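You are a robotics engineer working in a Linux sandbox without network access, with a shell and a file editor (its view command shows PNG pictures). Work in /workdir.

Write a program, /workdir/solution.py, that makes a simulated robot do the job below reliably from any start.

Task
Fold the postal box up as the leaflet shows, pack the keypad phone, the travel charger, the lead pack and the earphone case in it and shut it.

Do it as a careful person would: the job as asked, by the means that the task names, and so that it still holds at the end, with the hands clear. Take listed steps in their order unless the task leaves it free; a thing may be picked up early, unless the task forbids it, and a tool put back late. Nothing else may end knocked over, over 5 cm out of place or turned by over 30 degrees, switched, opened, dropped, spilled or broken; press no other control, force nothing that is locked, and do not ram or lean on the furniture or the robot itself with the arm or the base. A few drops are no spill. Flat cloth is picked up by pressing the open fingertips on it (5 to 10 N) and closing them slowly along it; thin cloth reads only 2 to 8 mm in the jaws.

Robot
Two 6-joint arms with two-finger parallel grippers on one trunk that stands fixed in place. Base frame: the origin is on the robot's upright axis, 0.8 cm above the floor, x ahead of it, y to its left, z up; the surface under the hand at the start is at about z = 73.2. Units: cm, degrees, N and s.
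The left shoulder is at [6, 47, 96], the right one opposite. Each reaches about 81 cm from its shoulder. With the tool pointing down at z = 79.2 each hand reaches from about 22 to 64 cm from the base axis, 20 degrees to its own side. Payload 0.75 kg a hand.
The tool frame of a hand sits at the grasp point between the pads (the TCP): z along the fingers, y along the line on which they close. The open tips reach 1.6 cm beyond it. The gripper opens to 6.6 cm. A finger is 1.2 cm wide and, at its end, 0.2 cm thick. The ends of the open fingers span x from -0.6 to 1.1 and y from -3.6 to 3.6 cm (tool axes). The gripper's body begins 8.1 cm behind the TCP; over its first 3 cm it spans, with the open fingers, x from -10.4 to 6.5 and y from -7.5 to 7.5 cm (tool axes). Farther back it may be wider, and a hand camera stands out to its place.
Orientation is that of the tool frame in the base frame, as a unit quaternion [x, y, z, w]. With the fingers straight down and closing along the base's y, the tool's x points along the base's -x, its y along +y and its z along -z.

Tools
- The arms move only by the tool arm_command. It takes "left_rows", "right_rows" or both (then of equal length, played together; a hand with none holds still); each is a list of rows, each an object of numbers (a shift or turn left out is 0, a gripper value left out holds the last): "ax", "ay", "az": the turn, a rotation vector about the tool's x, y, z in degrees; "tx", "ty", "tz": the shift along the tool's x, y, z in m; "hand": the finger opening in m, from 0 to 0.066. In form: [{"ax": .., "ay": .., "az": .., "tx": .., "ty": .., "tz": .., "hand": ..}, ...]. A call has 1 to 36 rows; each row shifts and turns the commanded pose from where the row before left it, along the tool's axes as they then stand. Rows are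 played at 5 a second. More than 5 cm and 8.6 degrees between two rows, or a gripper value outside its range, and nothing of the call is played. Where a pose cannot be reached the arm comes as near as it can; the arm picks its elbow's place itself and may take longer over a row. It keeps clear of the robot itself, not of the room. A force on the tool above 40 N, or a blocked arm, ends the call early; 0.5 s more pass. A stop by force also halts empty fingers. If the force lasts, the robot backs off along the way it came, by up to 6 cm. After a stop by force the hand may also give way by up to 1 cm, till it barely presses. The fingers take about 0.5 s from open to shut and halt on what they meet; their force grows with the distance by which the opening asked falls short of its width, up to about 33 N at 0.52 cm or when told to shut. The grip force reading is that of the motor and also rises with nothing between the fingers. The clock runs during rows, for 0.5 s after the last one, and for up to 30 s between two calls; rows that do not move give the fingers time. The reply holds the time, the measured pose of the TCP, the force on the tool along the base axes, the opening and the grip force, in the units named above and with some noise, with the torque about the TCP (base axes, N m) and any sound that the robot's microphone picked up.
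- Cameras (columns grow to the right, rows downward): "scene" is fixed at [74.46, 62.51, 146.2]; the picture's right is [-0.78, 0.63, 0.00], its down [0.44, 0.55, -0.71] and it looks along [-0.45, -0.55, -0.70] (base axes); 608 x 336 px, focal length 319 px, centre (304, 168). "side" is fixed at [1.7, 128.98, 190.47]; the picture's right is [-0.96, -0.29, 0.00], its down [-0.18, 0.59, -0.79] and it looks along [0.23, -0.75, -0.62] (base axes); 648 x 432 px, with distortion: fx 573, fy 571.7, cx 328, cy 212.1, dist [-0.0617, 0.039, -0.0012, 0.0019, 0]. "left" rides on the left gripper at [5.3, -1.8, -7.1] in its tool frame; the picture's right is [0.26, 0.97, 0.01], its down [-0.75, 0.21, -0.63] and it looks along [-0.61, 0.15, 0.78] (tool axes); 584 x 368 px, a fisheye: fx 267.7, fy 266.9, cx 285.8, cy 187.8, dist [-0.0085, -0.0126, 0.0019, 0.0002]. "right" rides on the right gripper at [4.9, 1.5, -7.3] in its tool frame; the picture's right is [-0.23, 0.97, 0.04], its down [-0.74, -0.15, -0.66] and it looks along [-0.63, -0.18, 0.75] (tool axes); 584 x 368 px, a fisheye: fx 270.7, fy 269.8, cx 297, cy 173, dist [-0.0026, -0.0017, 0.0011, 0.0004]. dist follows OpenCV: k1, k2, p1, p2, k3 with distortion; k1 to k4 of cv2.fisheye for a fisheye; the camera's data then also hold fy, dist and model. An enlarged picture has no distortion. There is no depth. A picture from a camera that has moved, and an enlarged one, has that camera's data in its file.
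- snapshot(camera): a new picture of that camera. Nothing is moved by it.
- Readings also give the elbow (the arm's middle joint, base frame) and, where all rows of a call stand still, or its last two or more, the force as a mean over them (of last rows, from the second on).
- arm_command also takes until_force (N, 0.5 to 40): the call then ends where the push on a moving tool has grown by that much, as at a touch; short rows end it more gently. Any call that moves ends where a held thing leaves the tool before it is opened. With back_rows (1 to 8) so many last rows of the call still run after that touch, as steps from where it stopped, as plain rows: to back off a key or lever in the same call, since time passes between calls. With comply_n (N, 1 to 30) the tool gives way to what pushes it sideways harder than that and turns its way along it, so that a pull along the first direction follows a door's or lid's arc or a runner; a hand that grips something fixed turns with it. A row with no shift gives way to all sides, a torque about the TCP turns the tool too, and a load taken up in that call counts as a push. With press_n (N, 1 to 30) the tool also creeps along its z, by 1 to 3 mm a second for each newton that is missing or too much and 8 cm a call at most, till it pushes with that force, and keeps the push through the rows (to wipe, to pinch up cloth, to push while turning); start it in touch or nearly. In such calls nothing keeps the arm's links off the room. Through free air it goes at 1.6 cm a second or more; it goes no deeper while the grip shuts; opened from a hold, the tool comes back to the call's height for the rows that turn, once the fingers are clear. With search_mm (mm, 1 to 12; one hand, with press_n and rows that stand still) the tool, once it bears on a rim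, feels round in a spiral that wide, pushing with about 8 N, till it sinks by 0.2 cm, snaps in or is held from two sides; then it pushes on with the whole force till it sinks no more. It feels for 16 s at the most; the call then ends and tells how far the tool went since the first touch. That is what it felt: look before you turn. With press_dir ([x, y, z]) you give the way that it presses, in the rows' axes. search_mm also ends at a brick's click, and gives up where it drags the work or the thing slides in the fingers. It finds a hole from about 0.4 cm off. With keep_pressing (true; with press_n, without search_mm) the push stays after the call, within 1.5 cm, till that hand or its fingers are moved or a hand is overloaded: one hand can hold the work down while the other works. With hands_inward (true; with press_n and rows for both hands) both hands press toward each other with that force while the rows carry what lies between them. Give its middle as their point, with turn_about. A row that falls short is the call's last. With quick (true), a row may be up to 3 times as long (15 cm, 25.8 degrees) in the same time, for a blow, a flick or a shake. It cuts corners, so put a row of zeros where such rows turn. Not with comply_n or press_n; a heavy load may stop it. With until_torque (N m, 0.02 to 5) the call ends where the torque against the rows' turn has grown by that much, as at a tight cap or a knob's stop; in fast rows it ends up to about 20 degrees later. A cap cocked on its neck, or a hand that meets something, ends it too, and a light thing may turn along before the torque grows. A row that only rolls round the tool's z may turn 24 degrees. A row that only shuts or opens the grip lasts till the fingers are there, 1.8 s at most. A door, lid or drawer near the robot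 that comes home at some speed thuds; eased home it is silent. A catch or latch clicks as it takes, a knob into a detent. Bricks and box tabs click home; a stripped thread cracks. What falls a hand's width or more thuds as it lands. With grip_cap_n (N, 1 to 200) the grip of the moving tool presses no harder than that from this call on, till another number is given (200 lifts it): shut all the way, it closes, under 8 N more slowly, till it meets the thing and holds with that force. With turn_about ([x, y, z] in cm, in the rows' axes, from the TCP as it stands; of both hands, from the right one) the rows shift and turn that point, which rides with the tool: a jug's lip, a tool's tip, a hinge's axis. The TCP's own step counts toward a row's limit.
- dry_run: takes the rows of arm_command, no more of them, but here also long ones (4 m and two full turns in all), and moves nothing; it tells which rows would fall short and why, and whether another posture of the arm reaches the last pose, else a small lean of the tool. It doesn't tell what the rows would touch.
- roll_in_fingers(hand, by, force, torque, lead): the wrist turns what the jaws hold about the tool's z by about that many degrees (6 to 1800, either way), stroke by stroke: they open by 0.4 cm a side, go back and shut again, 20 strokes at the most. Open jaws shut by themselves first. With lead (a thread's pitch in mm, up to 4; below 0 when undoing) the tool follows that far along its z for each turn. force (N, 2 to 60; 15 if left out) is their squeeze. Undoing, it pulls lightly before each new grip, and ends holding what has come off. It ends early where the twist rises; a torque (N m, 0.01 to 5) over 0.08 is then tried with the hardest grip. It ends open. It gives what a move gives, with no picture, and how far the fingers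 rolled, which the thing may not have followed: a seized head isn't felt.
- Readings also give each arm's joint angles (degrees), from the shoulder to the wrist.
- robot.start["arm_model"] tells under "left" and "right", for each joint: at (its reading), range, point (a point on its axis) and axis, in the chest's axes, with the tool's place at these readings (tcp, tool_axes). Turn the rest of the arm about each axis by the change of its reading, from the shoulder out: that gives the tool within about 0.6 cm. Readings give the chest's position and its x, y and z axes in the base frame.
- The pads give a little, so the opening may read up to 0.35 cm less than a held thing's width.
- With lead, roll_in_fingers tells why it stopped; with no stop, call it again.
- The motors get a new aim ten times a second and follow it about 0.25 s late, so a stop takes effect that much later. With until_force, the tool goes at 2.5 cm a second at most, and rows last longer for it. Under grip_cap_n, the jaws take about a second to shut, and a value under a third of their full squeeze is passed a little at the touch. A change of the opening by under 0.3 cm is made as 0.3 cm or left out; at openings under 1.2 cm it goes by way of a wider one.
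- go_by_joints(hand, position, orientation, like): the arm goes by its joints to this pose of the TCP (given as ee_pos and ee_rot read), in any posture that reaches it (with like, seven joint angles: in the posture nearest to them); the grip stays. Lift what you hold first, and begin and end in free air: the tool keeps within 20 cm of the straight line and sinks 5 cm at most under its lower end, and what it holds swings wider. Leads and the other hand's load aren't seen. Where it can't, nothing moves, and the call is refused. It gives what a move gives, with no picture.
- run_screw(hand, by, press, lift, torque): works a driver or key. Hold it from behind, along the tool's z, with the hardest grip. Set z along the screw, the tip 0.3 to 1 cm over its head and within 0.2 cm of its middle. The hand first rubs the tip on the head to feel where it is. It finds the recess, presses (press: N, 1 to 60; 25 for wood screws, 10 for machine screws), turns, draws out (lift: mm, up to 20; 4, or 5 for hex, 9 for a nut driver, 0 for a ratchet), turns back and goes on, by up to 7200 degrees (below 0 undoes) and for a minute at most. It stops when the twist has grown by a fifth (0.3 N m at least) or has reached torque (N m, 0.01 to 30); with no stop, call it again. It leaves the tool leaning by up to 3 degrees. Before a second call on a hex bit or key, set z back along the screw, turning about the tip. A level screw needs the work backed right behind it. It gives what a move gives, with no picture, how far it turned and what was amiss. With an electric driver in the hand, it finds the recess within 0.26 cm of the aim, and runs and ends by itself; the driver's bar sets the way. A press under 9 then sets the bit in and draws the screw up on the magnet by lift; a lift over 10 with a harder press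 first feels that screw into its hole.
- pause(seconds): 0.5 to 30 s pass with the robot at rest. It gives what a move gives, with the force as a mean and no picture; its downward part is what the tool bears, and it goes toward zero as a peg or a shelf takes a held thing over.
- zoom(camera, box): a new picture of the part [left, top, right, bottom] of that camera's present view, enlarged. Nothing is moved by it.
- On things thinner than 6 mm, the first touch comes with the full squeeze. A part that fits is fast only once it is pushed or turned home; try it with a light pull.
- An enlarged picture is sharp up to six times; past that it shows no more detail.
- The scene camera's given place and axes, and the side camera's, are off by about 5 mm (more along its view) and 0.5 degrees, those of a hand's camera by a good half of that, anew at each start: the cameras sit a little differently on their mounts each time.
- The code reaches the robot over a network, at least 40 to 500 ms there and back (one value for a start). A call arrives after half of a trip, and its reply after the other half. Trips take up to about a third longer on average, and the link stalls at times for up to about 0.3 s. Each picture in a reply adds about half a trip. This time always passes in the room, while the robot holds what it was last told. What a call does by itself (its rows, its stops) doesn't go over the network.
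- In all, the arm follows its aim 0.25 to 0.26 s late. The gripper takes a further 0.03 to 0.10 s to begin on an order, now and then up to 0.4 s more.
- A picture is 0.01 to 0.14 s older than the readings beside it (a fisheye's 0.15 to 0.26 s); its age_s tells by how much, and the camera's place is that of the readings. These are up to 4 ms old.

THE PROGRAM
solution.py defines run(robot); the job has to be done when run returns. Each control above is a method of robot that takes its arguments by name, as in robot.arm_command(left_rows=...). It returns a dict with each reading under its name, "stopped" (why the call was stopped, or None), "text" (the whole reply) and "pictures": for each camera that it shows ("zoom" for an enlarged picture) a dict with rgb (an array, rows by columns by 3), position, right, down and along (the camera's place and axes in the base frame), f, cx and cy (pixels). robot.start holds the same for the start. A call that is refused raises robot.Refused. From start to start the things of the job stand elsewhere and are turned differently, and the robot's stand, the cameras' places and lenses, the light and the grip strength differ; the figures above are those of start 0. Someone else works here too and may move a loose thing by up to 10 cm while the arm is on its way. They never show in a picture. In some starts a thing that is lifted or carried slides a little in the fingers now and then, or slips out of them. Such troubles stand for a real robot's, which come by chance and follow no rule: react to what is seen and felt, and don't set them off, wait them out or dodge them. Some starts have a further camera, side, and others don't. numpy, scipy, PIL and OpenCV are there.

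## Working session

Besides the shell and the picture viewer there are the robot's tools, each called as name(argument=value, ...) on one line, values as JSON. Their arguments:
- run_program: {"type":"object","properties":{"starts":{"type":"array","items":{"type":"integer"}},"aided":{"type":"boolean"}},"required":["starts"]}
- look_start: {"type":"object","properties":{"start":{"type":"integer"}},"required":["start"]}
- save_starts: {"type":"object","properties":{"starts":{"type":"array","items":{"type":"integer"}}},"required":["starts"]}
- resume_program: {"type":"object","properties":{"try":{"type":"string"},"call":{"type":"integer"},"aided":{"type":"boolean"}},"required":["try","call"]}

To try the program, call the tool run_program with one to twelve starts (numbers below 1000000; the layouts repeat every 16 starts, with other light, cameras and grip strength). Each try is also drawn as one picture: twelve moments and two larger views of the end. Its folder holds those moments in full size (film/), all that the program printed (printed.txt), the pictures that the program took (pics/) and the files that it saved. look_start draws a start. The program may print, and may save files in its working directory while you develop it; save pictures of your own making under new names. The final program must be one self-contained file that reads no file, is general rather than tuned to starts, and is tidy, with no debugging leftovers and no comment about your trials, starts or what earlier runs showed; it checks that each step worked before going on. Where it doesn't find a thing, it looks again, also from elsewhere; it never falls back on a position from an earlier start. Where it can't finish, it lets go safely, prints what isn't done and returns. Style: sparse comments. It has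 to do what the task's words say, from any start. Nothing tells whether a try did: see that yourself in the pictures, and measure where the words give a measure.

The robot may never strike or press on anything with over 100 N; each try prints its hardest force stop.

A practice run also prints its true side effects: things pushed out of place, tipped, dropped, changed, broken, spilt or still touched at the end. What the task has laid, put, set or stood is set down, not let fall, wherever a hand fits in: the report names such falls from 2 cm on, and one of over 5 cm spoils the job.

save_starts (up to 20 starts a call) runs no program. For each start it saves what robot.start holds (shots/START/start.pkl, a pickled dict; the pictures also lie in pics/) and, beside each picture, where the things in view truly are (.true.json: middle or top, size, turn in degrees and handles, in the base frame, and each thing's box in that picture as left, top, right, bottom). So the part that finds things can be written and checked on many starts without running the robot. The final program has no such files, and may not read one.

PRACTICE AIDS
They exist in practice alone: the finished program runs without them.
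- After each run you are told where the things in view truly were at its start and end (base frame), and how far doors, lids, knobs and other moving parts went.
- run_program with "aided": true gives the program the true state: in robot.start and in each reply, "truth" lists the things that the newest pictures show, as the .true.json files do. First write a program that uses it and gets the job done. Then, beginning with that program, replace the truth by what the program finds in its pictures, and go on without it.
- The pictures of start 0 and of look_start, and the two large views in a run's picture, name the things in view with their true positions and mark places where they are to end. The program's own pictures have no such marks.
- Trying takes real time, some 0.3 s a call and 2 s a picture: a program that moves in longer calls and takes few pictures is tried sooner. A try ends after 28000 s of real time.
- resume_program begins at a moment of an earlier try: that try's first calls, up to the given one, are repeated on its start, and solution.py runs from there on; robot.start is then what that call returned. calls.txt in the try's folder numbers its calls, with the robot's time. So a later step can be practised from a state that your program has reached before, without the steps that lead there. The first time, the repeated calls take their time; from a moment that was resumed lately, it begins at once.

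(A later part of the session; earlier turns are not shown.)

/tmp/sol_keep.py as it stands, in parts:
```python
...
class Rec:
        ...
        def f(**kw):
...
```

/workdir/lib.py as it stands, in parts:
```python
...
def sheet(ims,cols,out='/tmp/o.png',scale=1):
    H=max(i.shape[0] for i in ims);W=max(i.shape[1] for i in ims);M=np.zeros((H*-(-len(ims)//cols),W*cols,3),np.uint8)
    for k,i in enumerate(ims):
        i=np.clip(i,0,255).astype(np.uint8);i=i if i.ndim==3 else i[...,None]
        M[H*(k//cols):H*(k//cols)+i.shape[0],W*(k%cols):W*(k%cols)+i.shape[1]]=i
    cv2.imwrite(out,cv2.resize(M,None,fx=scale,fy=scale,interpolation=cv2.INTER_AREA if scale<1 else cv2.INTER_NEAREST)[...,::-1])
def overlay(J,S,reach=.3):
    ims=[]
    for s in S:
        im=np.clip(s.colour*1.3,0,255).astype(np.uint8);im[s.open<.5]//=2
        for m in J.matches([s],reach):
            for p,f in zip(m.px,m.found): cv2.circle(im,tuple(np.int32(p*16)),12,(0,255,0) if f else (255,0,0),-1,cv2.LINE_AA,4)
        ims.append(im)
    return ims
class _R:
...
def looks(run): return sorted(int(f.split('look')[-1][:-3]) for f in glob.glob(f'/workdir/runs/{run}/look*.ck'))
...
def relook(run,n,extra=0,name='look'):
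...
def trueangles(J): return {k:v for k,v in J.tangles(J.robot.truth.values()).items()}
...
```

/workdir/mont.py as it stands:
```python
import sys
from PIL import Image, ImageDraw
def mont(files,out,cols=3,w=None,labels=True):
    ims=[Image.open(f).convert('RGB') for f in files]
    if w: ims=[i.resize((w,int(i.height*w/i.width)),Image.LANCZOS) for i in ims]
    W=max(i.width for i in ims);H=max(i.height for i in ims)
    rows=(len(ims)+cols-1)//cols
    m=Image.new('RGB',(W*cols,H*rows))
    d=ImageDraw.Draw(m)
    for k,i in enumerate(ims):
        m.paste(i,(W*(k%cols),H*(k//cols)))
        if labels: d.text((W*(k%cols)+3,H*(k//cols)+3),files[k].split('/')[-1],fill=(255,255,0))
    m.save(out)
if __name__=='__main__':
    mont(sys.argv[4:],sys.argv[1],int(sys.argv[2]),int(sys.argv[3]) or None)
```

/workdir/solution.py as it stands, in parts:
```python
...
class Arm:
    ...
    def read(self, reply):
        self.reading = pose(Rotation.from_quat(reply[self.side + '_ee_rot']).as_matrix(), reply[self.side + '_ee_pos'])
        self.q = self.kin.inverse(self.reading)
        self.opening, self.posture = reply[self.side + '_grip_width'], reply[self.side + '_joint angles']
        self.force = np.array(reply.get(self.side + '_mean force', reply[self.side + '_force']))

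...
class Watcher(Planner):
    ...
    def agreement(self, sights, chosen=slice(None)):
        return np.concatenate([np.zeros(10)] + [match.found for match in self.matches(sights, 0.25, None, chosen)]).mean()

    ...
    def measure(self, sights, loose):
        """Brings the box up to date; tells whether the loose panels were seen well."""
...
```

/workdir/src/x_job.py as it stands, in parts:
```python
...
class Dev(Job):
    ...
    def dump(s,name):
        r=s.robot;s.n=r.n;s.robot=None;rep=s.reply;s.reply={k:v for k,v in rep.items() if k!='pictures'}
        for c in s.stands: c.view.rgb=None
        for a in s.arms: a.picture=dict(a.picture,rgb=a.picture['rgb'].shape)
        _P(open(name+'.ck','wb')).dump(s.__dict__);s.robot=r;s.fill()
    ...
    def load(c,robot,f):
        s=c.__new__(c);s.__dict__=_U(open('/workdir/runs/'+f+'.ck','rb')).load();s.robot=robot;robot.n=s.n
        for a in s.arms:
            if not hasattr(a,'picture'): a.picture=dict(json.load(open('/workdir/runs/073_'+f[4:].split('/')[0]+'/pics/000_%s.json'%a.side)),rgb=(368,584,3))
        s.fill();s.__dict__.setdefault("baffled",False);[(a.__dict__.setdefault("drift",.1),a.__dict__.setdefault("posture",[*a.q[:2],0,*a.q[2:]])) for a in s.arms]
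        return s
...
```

View /tmp/o.png

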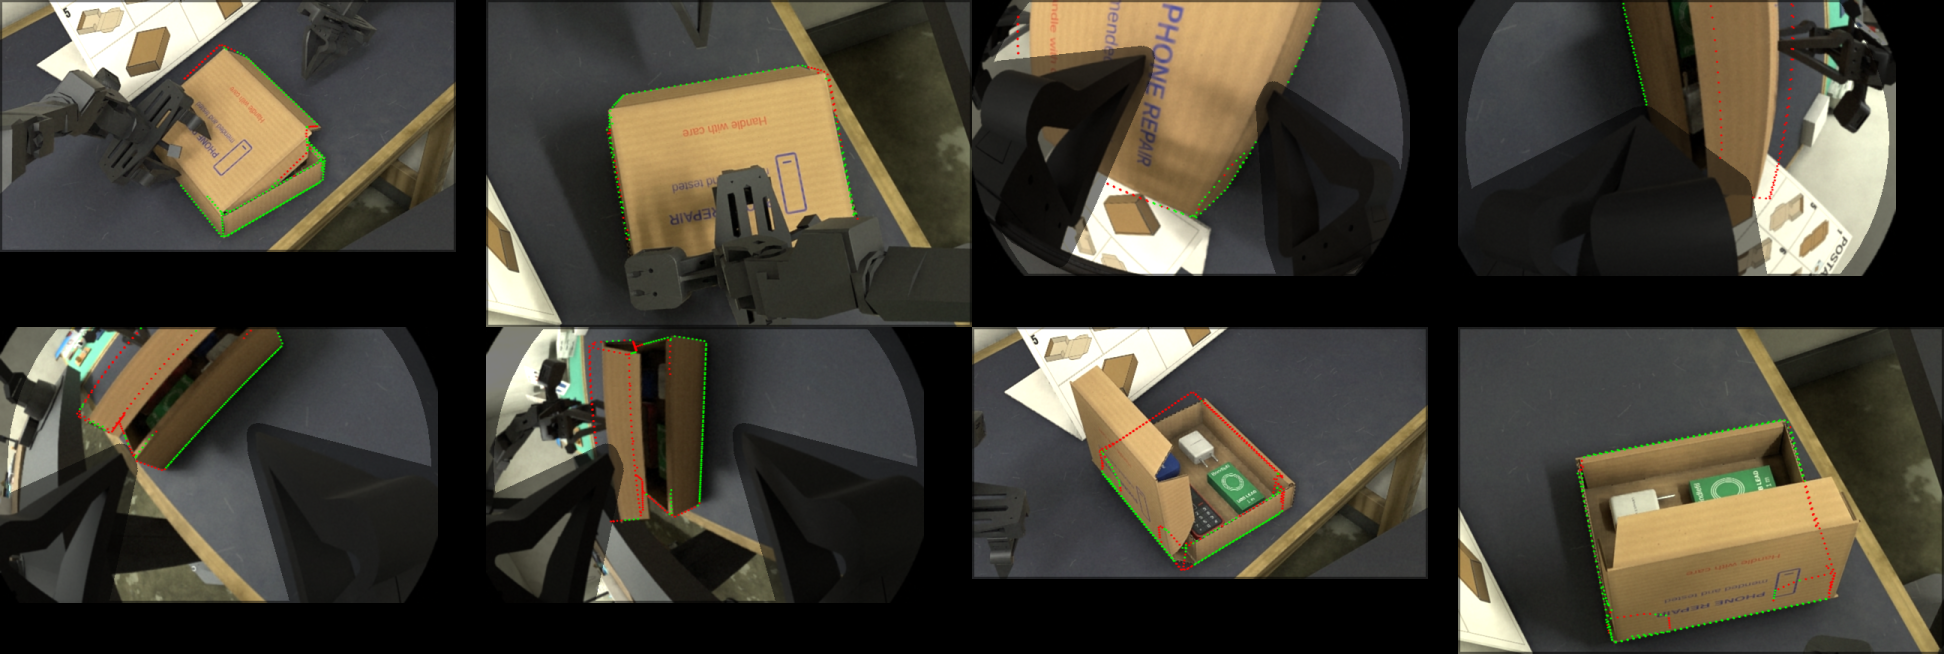

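```bash
cd /workdir; nproc; grep -n "FACES\b" solution.py | head -4; sed -n 318,386p solution.py; grep -n "^def blocked" -A16 solution.py; cat > /tmp/l1.py <<'E'
exec(open('/workdir/lib.py').read())
out=[]
for d in sorted(glob.glob('/workdir/runs/*')):
    run=d.split('/')[-1]
    if not run[:3].isdigit() or int(run[:3])<80 or not os.path.exists(d+'/dev.txt') or not os.path.exists(d+'/pics'): continue
    for n in looks(run):
        try: J=Dev.load(_R(),f'{run}/look{n}')
        except Exception as e: continue
        if J.loose and 'lid' in J.loose[-1].names and J.loose[-1].high-J.loose[-1].low>90: out.append((run,n,J.step,'full'))
        elif not J.loose and J.step=='shut_lid' and J.box.angles['back']==90: out.append((run,n,J.step,'held'))
pickle.dump(out,open('/tmp/lidset.pkl','wb'))
from collections import Counter
print(Counter(o[2:] for o in out))
J,S=relook('110_start512002',1097 if 1097 in looks('110_start512002') else 1096);print(J.box.angles);J.measure(S,J.loose);a=overlay(J,S);J.box.angles.update(back=88,lid=94);print(J.agreement(S));sheet(a+overlay(J,S),len(S),scale=.8)
E
python3 /tmp/l1.py
```

```text
2
349:EDGES, FACES = edge_samples(), face_samples()
383:        return np.vstack([carried(frames[EDGES.panel], EDGES.point)[::4], carried(frames[FACES.panel], FACES.point)[::4]])
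1256:        start, pts = self.box.place, carried(stacked(self.box.panels())[FACES.panel], FACES.point)
1385:            self.balance(sights, apply(place, FACES.point), CARD_TINT, (40, 85))

def outside_by(outline, pts):
    """How far points lie outside a convex anticlockwise outline (below zero: inside)."""
    along = np.roll(outline, -1, 0) - outline
    out = np.c_[along[:, 1], -along[:, 0]] / np.linalg.norm(along, axis=1)[:, None]
    return (pts[..., :2] @ out.T - (out * outline).sum(1)).max(-1)


def edge_samples(step=0.6):
    """Points on the panels' edges: panel, place, direction, whether it is cut there and shows its dark flutes."""
    rows = []
    for index, (_, _, _, outline) in enumerate(PANELS.values()):
        for a, b in zip(outline, np.roll(outline, -1, 0)):
            way, count = unit(vec(*(b - a), 0)), int(round(norm(b - a) / step))
            for t in (np.arange(count) + 0.5) / count:
                p = vec(*(a + t * (b - a)), 0)
                cut = min(outside_by(panel[3], p + 0.05 * np.cross(way, Z)) for panel in PANELS.values()) > 0
                rows.append((index, p, way, cut, cut and abs(way[1]) > 0.7))
    return SimpleNamespace(**dict(zip(('panel', 'point', 'way', 'cut', 'fluted'), map(np.array, zip(*rows)))))


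def face_samples():
    grid = block(np.arange(-15.5, 16), np.arange(-18.5, 34), [0])[::3]
    inside = np.array([outside_by(panel[3], grid) < 0 for panel in PANELS.values()])
    return SimpleNamespace(panel=inside.argmax(0)[inside.any(0)], point=grid[inside.any(0)])


def carried(frames, points):
    return (frames[..., :3, :3] @ points[..., None])[..., 0] + frames[..., :3, 3]


EDGES, FACES = edge_samples(), face_samples()
SLABS = {name: prism(panel[3], -HALF, HALF) for name, panel in PANELS.items()}
LENGTH = {name: float(((outline - crease[:2]) @ way[:2]).max()) for name, (_, crease, way, outline) in PANELS.items()}
WIDTH = {name: float(np.ptp(outline @ np.cross(way, Z)[:2])) for name, (_, _, way, outline) in PANELS.items()}


class Box:
    """Where the box lies and how far each crease is folded."""

    def __init__(self, place):
        self.place = place
        self.angles = dict.fromkeys(PANELS, 0.0)

    def panels(self, bent=None):
        return panel_poses({**self.angles, **(bent or {})})

    def crease(self, name, bent=None):
        """A crease's frame: x along it from its middle, y where the flat panel points, z to its inside."""
        parent, point, way, outline = PANELS[name]
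        along = np.cross(way, Z)
        span = (outline - point[:2]) @ along[:2]
        return self.panels(bent)[parent] @ pose(np.array([along, way, Z]).T, point + along * (span.max() + span.min()) / 2)

    def solids(self, bent=None, lift=np.eye(4)):
        poses = self.panels(bent)
        return [slab @ inv(lift @ poses[name]) for name, slab in SLABS.items()]

    def outline(self, bent=None):
        poses, cut = self.panels(bent), np.flatnonzero(EDGES.cut)[::6]
        corners = [apply(poses[name], vec(*PANELS[name][3].T, 0)) for name in SLABS]
        return np.vstack(corners + [carried(stacked(poses)[EDGES.panel[cut]], EDGES.point[cut])])

    def points(self):
        frames = stacked(self.panels())
        return np.vstack([carried(frames[EDGES.panel], EDGES.point)[::4], carried(frames[FACES.panel], FACES.point)[::4]])


# Rough length, width and height, and the colour that marks each thing.
117:def blocked(solids, eye, rays, far):
118-    """Whether rays from a point run into a solid within their lengths."""
119-    planes = np.asarray(solids, np.float32).swapaxes(0, 1)
120-    rate = planes[..., :3] @ rays.T.astype(np.float32) + np.float32(1e-9)
121-    at = -(planes @ np.float32([*eye, 1]))[..., None] / rate
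122-    return (np.where(rate < 0, at, 0).max(0) < np.where(rate > 0, at, far).min(0).clip(None, far)).any(0)
123-
124-
125-def clumps(pts, cell):
126-    """The hulls of the groups that points on a plane form."""
127-    if not len(pts):
128-        return []
129-    cells = tuple(np.int32((pts - pts.min(0)) / cell).T)
130-    grid = np.zeros(np.max(cells, 1) + 1, np.uint8)
131-    grid[cells] = 1
132-    count, labels = cv2.connectedComponents(cv2.dilate(grid, np.ones((2, 2), np.uint8)))
133-    return [cv2.convexHull(np.float32(pts[labels[cells] == label]))[:, 0] for label in range(1, count)]
Counter({('shut_lid', 'full'): 130, ('raise_back_wall', 'full'): 68, ('shut_lid', 'held'): 38})
{'base': 0.0, 'front': 89.5, 'rim': 84.0, 'inner': 95.0, 'back': 88, 'lid': 92, 'flap': 88, 'side+': 89.0, 'front ear+': 90.0, 'back ear+': 87.11490016419792, 'wing+': 89.51641521589359, 'side-': 89.0, 'front ear-': 90.0, 'back ear-': 85.87719417800128, 'wing-': 89.59560847739382}
  look 1100 [32.9  0.3] -151.0 d0.05 ag0.74  back=97/88! lid=31/nan
0.8160621761658031
```

View /tmp/o.png

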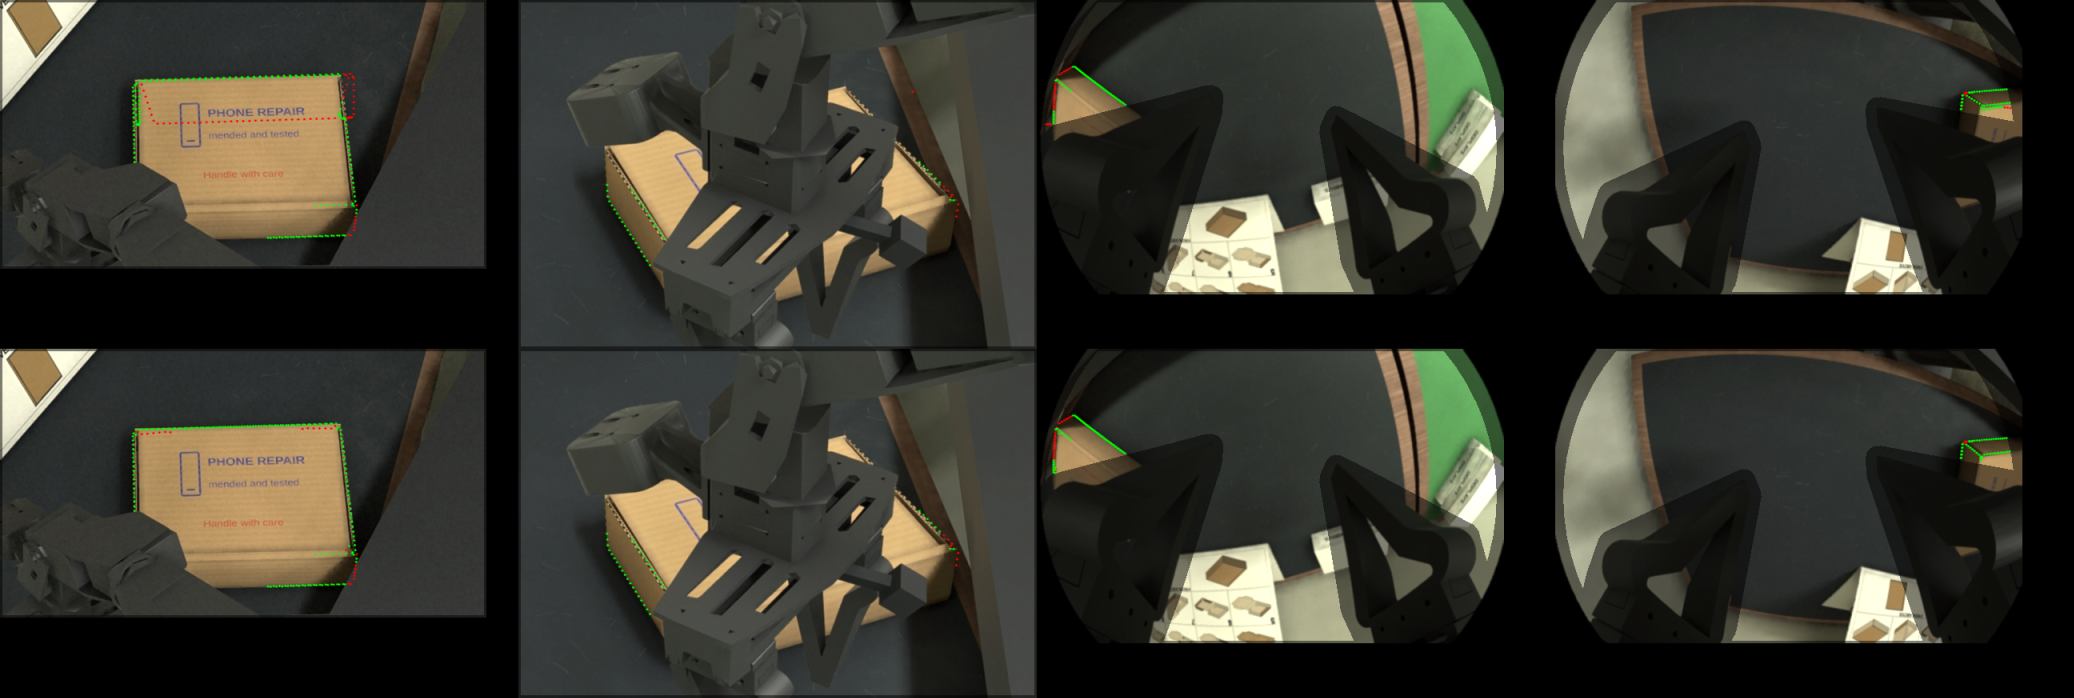

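```bash
cd /workdir; cat > /tmp/l2.py <<'E'
exec(open('/workdir/lib.py').read())
run='110_start896007';ims=[]
for n in (1000,1098):
    n=min(looks(run),key=lambda m:abs(m-n))
    J,S=relook(run,n,2);J.measure(S,J.loose);ims+=overlay(J,S,.25);print({k:(round(v),round(trueangles(J).get(k,-99))) for k,v in J.box.angles.items()})
sheet(ims,4,scale=.75)
E
python3 /tmp/l2.py
```

```text
  look 1004 [42.2 -1.6] -47.0 d0.07 ag0.37 UNSURE 
{'base': (0, -99), 'front': (90, 90), 'rim': (84, 80), 'inner': (95, 99), 'back': (35, 32), 'lid': (2, -1), 'flap': (61, -99), 'side+': (89, 91), 'front ear+': (90, -99), 'back ear+': (86, 87), 'wing+': (89, -99), 'side-': (89, 90), 'front ear-': (90, 90), 'back ear-': (87, 86), 'wing-': (90, 88)}
  look 1106 [42.3 -1.6] -48.0 d0.05 ag0.55  back=35/30!
{'base': (0, -99), 'front': (90, 90), 'rim': (84, 80), 'inner': (95, 99), 'back': (35, 30), 'lid': (2, -1), 'flap': (61, 58), 'side+': (89, 91), 'front ear+': (90, -99), 'back ear+': (86, 87), 'wing+': (89, 90), 'side-': (89, 90), 'front ear-': (90, 90), 'back ear-': (87, 86), 'wing-': (90, 88)}
```

View /tmp/o.png

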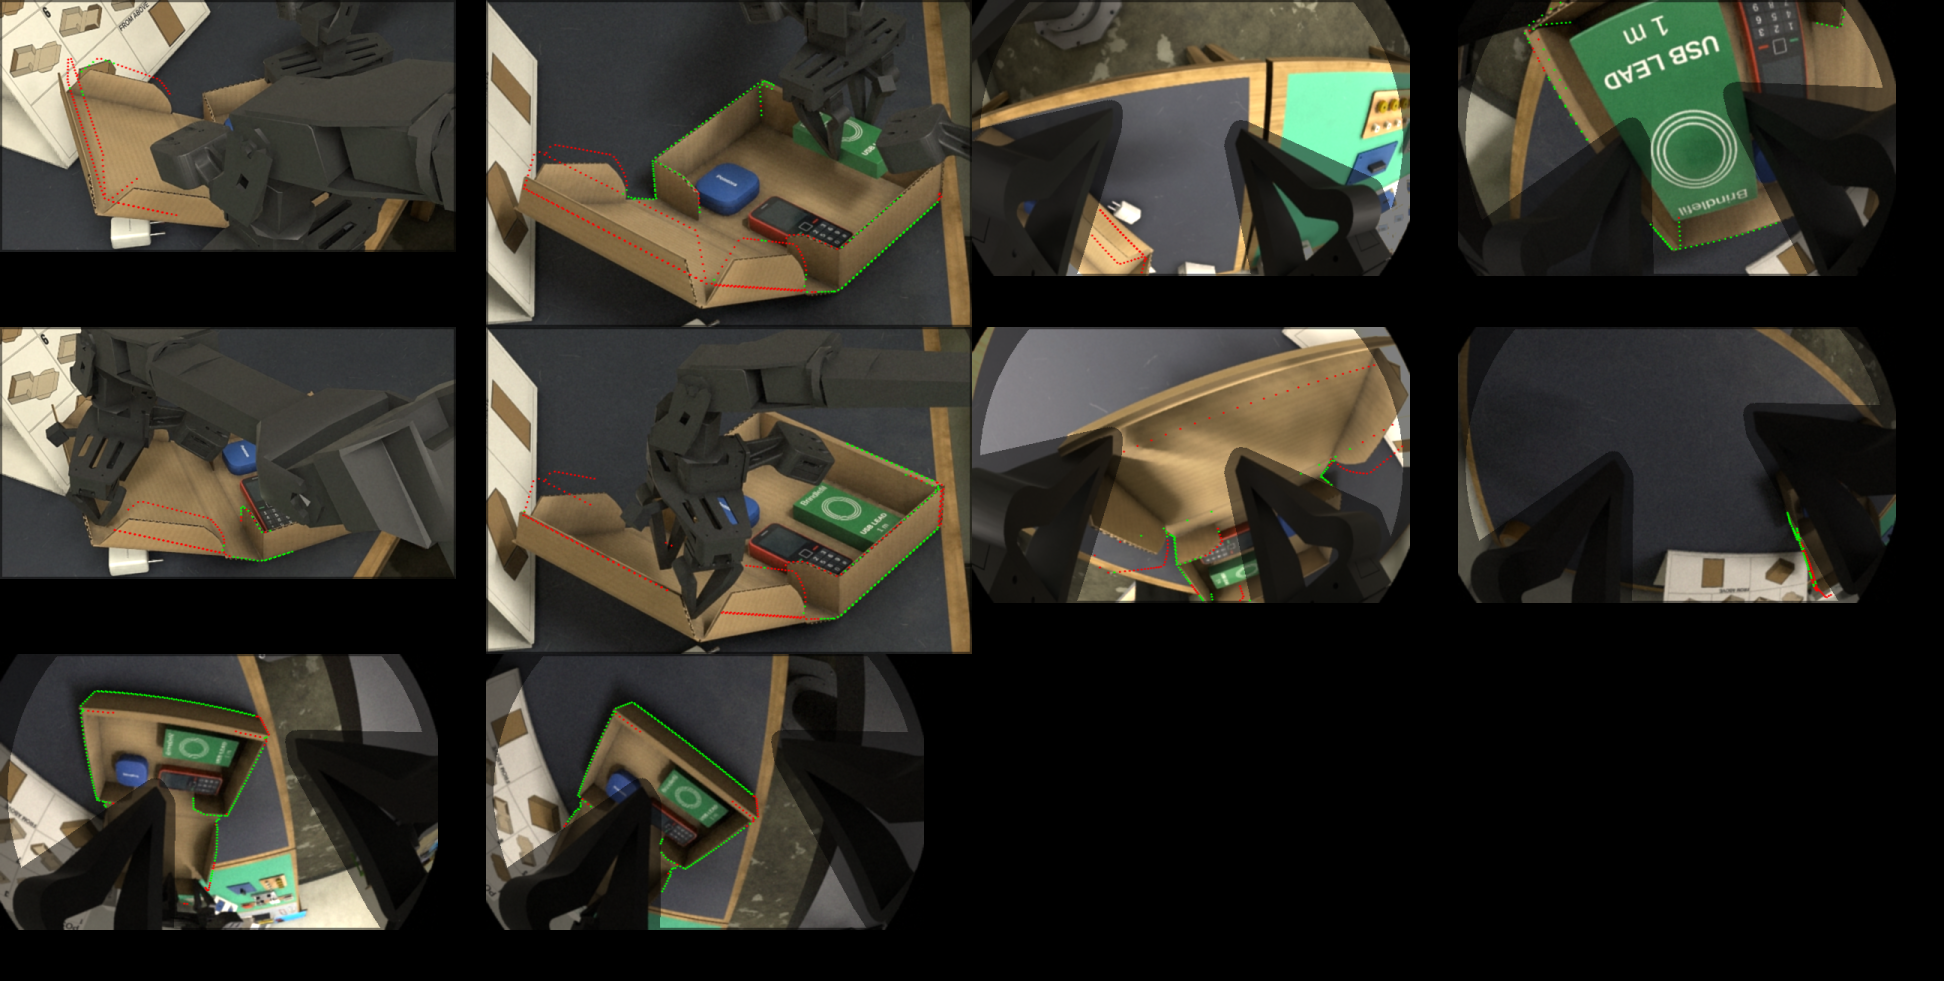

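```bash
cd /workdir; sed -n 1178,1232p solution.py; grep -n "def things" -A8 solution.py;  grep -n "def scenery" -A4 solution.py; grep -n "def hand_cost" -A28 solution.py; grep -n "def crowding" -A8 solution.py; sed -n 395,415p solution.py; grep -n "def travel" -A62 solution.py
```

```text
            if move.hold:
                T = stage.lift @ move.hold.pose(p, *stage.held)
                held, held_q = self.hand_cost(holder, place @ T, 0, panels, place)
                if last is None:
                    held += sum(self.hand_cost(holder, place @ T @ shift(z=-back), 0, panels, place, 0.9)[0] for back in (2, 7))
                    held += short_of(-outside_by(self.top, (place @ T)[..., :3, 3]), 2.0)
                sunk = holder.kin.forward(held_q + holder.give(held_q, wrench(-0.8 * move.hold.force * Z))[0])
                more += held + short_of(distance([PLATFORM], apply(sunk, np.vstack(HOUSINGS))), 2.5).max(-1)
                more += 0.01 * short_of(15, abs(np.cross((stage.pose - T)[..., :3, 3], stage.push)[..., 2]))
                more += 0.05 * short_of(5.5, holder.give(held_q, wrench(-0.7 * move.hold.force * Z - 0.4 * push * (1, 1, 0)))[1])
                more += 0.5 * self.crowding(balls, holder.balls(held_q, 0))
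                q = np.concatenate([q, held_q], -1)
            cost, last = np.maximum(cost, more) + 0.1 * more + (0 if last is None else 0.1 * short_of(100, np.abs(q - last).max(-1))), q
        return cost

    def place_cost(self, place, items):
        """The box should lie on the table, though its lid may stick out, and rather not where a thing is."""
        tray, lid = (-outside_by(self.top, apply(place, block((-SIDE_X, SIDE_X), ys, [0]))).max(-1) for ys in ((-WALL_Y, WALL_Y), [FLAP_Y]))
        cost = short_of(tray, 2.0) + 0.5 * self.cramped(place) + (self.box.angles['back'] < 15) * (0.03 * short_of(lid, 2.0) + short_of(lid, -9.0))
        for item in items:
            cost = cost + 0.04 * short_of(distance([item.solid], apply(place, self.box.points())).min(-1), 3).clip(0, 3)
        return cost

    def by_either(self, cost_of, ranges, rounds=22, hint=None):
        options = [SimpleNamespace(**vars(self.search(lambda p: cost_of(arm, p), ranges, rounds, hint=hint)), arm=arm) for arm in self.arms]
        return min(options, key=lambda best: best.score)

    def stance(self, move, hint=None):
        """After a failure, other values are liked than before."""
        ranges = {name: (r[0], self.random.triangular(*r), r[2]) if self.baffled and r[2:] else r for name, r in move.choices.items()}
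        return self.by_either(lambda arm, p: self.move_cost(move, arm, p, self.box.place), ranges, hint=hint)

    def place_for(self, move):
        here = self.box.place

        def place(p):
            return shift(p.dx, p.dy) @ here @ shift(y=8) @ turn(Z, p.yaw) @ shift(y=-8)

        def seek(dy=(-35, 0, 35), yaw=(-75, 0, 75), hint=None):
            return self.by_either(lambda arm, p: self.move_cost(move, arm, p, place(p)) + self.place_cost(place(p), lying),
                                  dict(dx=(-20, 0, 20), dy=dy, yaw=yaw, **move.choices), 30, hint)

        items, self.items = self.items, {}
        lying = [item for name, item in items.items() if name not in self.packed]
        best = seek()
        if best.fault > 0.7:
            parts = [seek((y - 17, y, y + 17), (yaw - 25, yaw, yaw + 25)) for y in (-17, 17) for yaw in (-50, 0, 50)]
            best = seek(hint=min(parts + [best], key=lambda p: p.fault + 0.005 * abs(p.yaw)))
        self.items = items
        return place(best), best


class Watcher(Planner):
    """Finds the box in the pictures and keeps track of it."""

627:    def things(self, but=None):
628-        return [item.solid for item in self.items.values() if item is not but]
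629-
630-    def scenery(self):
631-        return self.fixtures + [PLATFORM] + self.box.solids(None, self.box.place)
632-
633-    def hand_cost(self, arm, T, opening, panels, frame=np.eye(4), room=-0.15, but=None):
634-        """How far a hand's pose is from easy reach and free room; the fingers may come within room."""
635-        q = arm.joints(T)
630:    def scenery(self):
631-        return self.fixtures + [PLATFORM] + self.box.solids(None, self.box.place)
632-
633-    def hand_cost(self, arm, T, opening, panels, frame=np.eye(4), room=-0.15, but=None):
634-        """How far a hand's pose is from easy reach and free room; the fingers may come within room."""
633:    def hand_cost(self, arm, T, opening, panels, frame=np.eye(4), room=-0.15, but=None):
634-        """How far a hand's pose is from easy reach and free room; the fingers may come within room."""
635-        q = arm.joints(T)
636-        shape = np.vstack(fingers(opening) + HOUSINGS)
637-        margin = np.clip(room + 0.2 * (-0.5 - shape[:, 2]), room, max(room, 1.0))
638-        pts = apply(T, shape)
639-        low = pts[..., 2].reshape(-1, len(shape)).min(0) < self.table + 13
640-        cost = arm.awkward(q) + short_of(pts[..., 2] - self.table, margin).max(-1)
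641-        cost += short_of(distance([PLATFORM], pts[..., low, :]), 1.8).max(-1, initial=0)
642-        cost += short_of(distance(self.things(but), pts[..., low, :]), 0.6).max(-1, initial=0)
643-        cost += short_of(distance(self.fixtures + self.walls, pts), 1.8).max(-1)
644-        cost += 2 * short_of(distance(panels, apply(inv(frame) @ T, shape)), margin).max(-1)
645-        return cost, q
646-
647-    @staticmethod
648-    def crowding(first, second):
649-        apart = norm(first[0][..., :, None, :] - second[0][..., None, :, :]) - first[1][:, None] - second[1]
650-        return short_of(apart, 2.0).max((-1, -2))
651-
652-    def search(self, cost_of, ranges, rounds=22, size=48, hint=None):
653-        """The cheapest values by differential evolution; a range is (low, liked, high) or a pair of choices."""
654-        low, liked, high = (np.array([r[i] for r in ranges.values()], float) for i in (0, -2, -1))
655-        free = np.array([len(r) == 3 for r in ranges.values()])
656-        draw = self.random
657-
658-        def rated(batch):
659-            batch = np.where(free, np.clip(batch, low, high), np.where(abs(batch - low) < abs(batch - high), low, high))
660-            fault = cost_of(SimpleNamespace(**dict(zip(ranges, batch.T))))
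661-            return np.c_[fault + 0.5 * (free * ((batch - liked) / (high - low)) ** 2).sum(1), fault, batch]
648:    def crowding(first, second):
649-        apart = norm(first[0][..., :, None, :] - second[0][..., None, :, :]) - first[1][:, None] - second[1]
650-        return short_of(apart, 2.0).max((-1, -2))
651-
652-    def search(self, cost_of, ranges, rounds=22, size=48, hint=None):
653-        """The cheapest values by differential evolution; a range is (low, liked, high) or a pair of choices."""
654-        low, liked, high = (np.array([r[i] for r in ranges.values()], float) for i in (0, -2, -1))
655-        free = np.array([len(r) == 3 for r in ranges.values()])
656-        draw = self.random
class Item:
    """A thing to be packed; its place is the middle of its underside, with x along it."""

    def __init__(self, name, place, size):
        self.name, self.place, self.size = name, place, np.array(size)
        self.on_edge = size[2] > 3

    def outline(self, margin=0.0):
        long, wide = self.size[:2] / 2 + margin
        return rectangle(-long, long, -wide, wide)

    def corners(self, margin):
        return apply(self.place, vec(*self.outline(margin).T, self.size[2]))

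    @property
    def solid(self):
        return prism(self.outline(), -5, self.size[2]) @ inv(self.place)


TIP_Z, WIDE = 1.65, 6.6
FINGER_CUTS = np.array([(TIP_Z, -0.22, 0.78, 0.0, 0.17), (-3.0, -2.0, 1.85, 0.48, 2.25), (-4.8, -2.7, 2.8, 0.66, 2.7),
712:    def travel(self, arm, T, opening=None, rest=0):
713-        """Goes through free air to a pose."""
714-        goal, width, other = arm.joints(T), arm.opening if opening is None else opening, self.other(arm)
715-        if arm.drift >= 1 and not other.engaged:
716-            self.realign(arm)
717-        corners, fault = self.route(arm, goal, width)
718-        if fault > 0.3 and not other.engaged and gap(other.goal, self.home(other))[0] > 2 and gap(T, self.home(arm))[0] > 2:
719-            self.park(other)
720-            corners, fault = self.route(arm, goal, width)
721-        track = []
722-        for a, b in zip([arm.aim] + corners, corners):
723-            poses = arm.kin.forward(np.linspace(a, b, 9))
724-            far, wide = np.max([gap(A, B) for A, B in zip(poses, poses[1:])], 0) * 8
725-            count = int(max(far / 4.0, wide / 7.5, np.abs(b - a).max() / 10)) + 2
726-            steps = np.minimum(np.minimum(np.arange(count), np.arange(count)[::-1]) + 1, 2)
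727-            track += [(a + (b - a) * t, np.zeros(6), opening) for t in np.cumsum(steps) / steps.sum()]
728-        self.send({arm: track}, rest)
729-
730-    def home(self, arm):
731-        return pose(rot(Z, -30 * arm.sign) @ DOWN, (32, 36 * arm.sign, 95))
732-
733-    def park(self, arm):
734-        self.travel(arm, self.home(arm), WIDE, rest=1)
735-
736-
737-CARD_TINT = np.array([1.19, 1.0, 0.7])
738-
739-
740-class Stand:
741-    """A camera that is fixed in the room."""
742-
743-    SPREAD = np.array([0.5, 0.5, 1.0, 0.009, 0.009, 0.009])
744-
745-    def __init__(self, start, side):
746-        self.side, self.view = side, View(start['pictures'][side])
747-        self.errors, self.gains = np.zeros(6), np.ones(3)
748-
749-    def camera_pose(self, q, errors):
750-        return self.view.T @ twist(errors)
751-
752-
753-class Sight(View):
754-    """A picture, with where the arms were in it."""
755-
756-    def __init__(self, pic, camera, arms, opening=None):
757-        super().__init__(pic)
758-        self.camera, self.q = camera, None
759-        self.open = np.zeros((self.h, self.w), np.float32)
760-        self.open[3:-3, 3:-3] = 1
761-        balls = [np.c_[arm.balls(arm.q, arm.opening)][-13 * (arm is camera):] for arm in arms]
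762-        self.balls = np.vstack(balls) + (0, 0, 0, 0.6)
763-        if camera in arms:
764-            self.q = camera.kin.inverse(self.T @ inv(camera.camera))
765-            cv2.circle(self.open, (self.w // 2, self.h // 2), int(0.485 * self.w) + 100, 0, 200)
766-            for finger in fingers(opening or camera.opening):
767-                outline = cv2.convexHull(np.int32(self.pixels(finger, camera.camera @ twist(camera.errors[12:]))))
768-                cv2.fillConvexPoly(self.open, outline, 0)
769-                cv2.polylines(self.open, [outline], True, 0, 24)
770-        self.develop()
771-
772-    def develop(self):
773-        self.T = self.camera.camera_pose(self.q, self.camera.errors)
774-        self.colour = cv2.GaussianBlur(np.float32(self.rgb * self.camera.gains), (0, 0), 0.7)
```

```bash
cd /workdir; grep -h "other arm\|on the robot\|passed its limit\|was blocked" runs/09[0-9]*/dev.txt runs/1*/dev.txt runs/1*/printed.txt | cut -c1-175 | sort | uniq -c | sort -rn | head -30; python3 - <<'E'
import glob
run='/workdir/runs/109_start704004'
L=[l.split() for l in open(run+'/calls.txt')]
fs=sorted(glob.glob(run+'/pics/*.png'),key=lambda f:int(f.split('/')[-1].split('_')[0]))
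ns=[l for l in L if l[3] in('zoom','snapshot')];pic=dict(zip([l[0] for l in ns],fs[len(fs)-len(ns):]))
k=0;out=[];first=[]
for i,l in enumerate(L):
    if l[3]=='arm_command':k+=1
    if l[3]=='zoom' and L[i-1][3]!='zoom':
        out.append('%s(+%d)'%(pic[l[0]].split('/')[-1].split('_')[0],k));k=0;first.append(pic[l[0]])
print(' '.join(out));open('/tmp/first.txt','w').write('\n'.join(first))
E
python3 mont.py /tmp/e3.png 8 250 $(head -72 /tmp/first.txt)
```

```text
      6 trying again: stopped in row 4 (right hand): the force on the tool passed its limit at 40 N (the readings are from after the stop); the commanded pose is now the measured one
      5 trying again: stopped in row 8 (right hand): the force on the tool passed its limit at 40 N (the readings are from after the stop); the commanded pose is now the measured one
      5 trying again: stopped in row 3 (left hand): the force on the tool passed its limit at 40 N (the readings are from after the stop); the commanded pose is now the measured one
      4 trying again: stopped in row 7 (left hand): the force on the tool passed its limit at 44 N (the readings are from after the stop); the commanded pose is now the measured one
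      3 trying again: stopped in row 6 (left hand): the force on the tool passed its limit at 40 N (the readings are from after the stop); the commanded pose is now the measured one
      3 trying again: stopped in row 1 (right hand): the force on the tool passed its limit at 40 N (the readings are from after the stop); the commanded pose is now the measured one
      2 trying again: stopped in row 7 (right hand): the force on the tool passed its limit at 40 N (the readings are from after the stop); the commanded pose is now the measured one
      2 trying again: stopped in row 4 (left hand): the force on the tool passed its limit at 40 N (the readings are from after the stop); the commanded pose is now the measured one
      2 trying again: stopped in row 2 (right hand): the force on the tool passed its limit at 40 N (the readings are from after the stop); the commanded pose is now the measured one
      1 trying again: stopped in row 9 (right hand): the force on the tool passed its limit at 40 N (the readings are from after the stop); the commanded pose is now the measured one
      1 trying again: stopped in row 7 (right hand): the force on the tool passed its limit at 45 N (the readings are from after the stop); the commanded pose is now the measured one
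      1 trying again: stopped in row 7 (right hand): the force on the tool passed its limit at 44 N (the readings are from after the stop); the commanded pose is now the measured one
      1 trying again: stopped in row 7 (right hand): the force on the tool passed its limit at 43 N (the readings are from after the stop); the commanded pose is now the measured one
      1 trying again: stopped in row 7 (left hand): the force on the tool passed its limit at 48 N (the readings are from after the stop); the commanded pose is now the measured one
      1 trying again: stopped in row 7 (left hand): the force on the tool passed its limit at 46 N (the readings are from after the stop); the commanded pose is now the measured one
      1 trying again: stopped in row 7 (left hand): the force on the tool passed its limit at 40 N (the readings are from after the stop); the commanded pose is now the measured one
      1 trying again: stopped in row 6 (right hand): the force on the tool passed its limit at 43 N (the readings are from after the stop); the commanded pose is now the measured one
      1 trying again: stopped in row 6 (right hand): the force on the tool passed its limit at 40 N (the readings are from after the stop); the commanded pose is now the measured one
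      1 trying again: stopped in row 6 (left hand): the force on the tool passed its limit at 50 N (the readings are from after the stop); the commanded pose is now the measured one
      1 trying again: stopped in row 6 (left hand): the force on the tool passed its limit at 45 N (the readings are from after the stop); the commanded pose is now the measured one
      1 trying again: stopped in row 3 (right hand): the force on the tool passed its limit at 40 N (the readings are from after the stop); the commanded pose is now the measured one
      1 trying again: stopped in row 3 (right hand): the force on the tool passed its limit at 40 N (the readings are from after the stop) (hand on the other arm); the commanded pose 
      1 trying again: stopped in row 3 (left hand): the force on the tool passed its limit at 56 N (the readings are from after the stop); the commanded pose is now the measured one
      1 trying again: stopped in row 20 (left hand): the arm was blocked; the commanded pose is now the measured one
      1 trying again: stopped in row 2 (left hand): the arm was blocked (hand on something outside); the commanded pose is now the measured one
      1 trying again: stopped in row 1 (right hand): the force on the tool passed its limit at 45 N (the readings are from after the stop); the commanded pose is now the measured one
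      1 trying again: stopped in row 1 (right hand): the force on the tool passed its limit at 41 N (the readings are from after the stop); the commanded pose is now the measured one
      1 trying again: stopped in row 1 (left hand): the force on the tool passed its limit at 40 N (the readings are from after the stop); the commanded pose is now the measured one
      1 stopped in row 1 (left hand): the force on the tool passed its limit at 46 N (the readings are from after the stop); the commanded pose is now the measured one
      1 <run_path>.Failed: stopped in row 1 (left hand): the force on the tool passed its limit at 41 N (the readings are from after the stop); the commanded pose is now the measured 
005(+0) 010(+2) 100(+36) 112(+7) 137(+18) 150(+2) 163(+8) 199(+22) 212(+8) 226(+8) 238(+7) 262(+19) 274(+2) 288(+9) 303(+9) 318(+11) 331(+2) 346(+10) 359(+8) 375(+11) 390(+8) 405(+11) 417(+2) 429(+8) 443(+8) 458(+11) 505(+33) 515(+5) 537(+12) 546(+5) 562(+9) 577(+11) 593(+9) 609(+12) 625(+9) 641(+12) 656(+9) 668(+7) 704(+31) 716(+2) 728(+8) 741(+8) 753(+7) 774(+17) 809(+22) 822(+8) 835(+8) 846(+7) 868(+17) 882(+8) 901(+15) 913(+2) 926(+9) 939(+8) 950(+7) 963(+8) 977(+8) 988(+7) 999(+7) 1014(+11) 1029(+8) 1047(+14) 1060(+7) 1072(+8) 1092(+15) 1114(+14) 1123(+5) 1147(+15) 1157(+6) 1172(+4) 1185(+9) 1207(+15) 1217(+6) 1242(+16) 1252(+6) 1266(+5) 1274(+3) 1296(+17) 1325(+24)
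```

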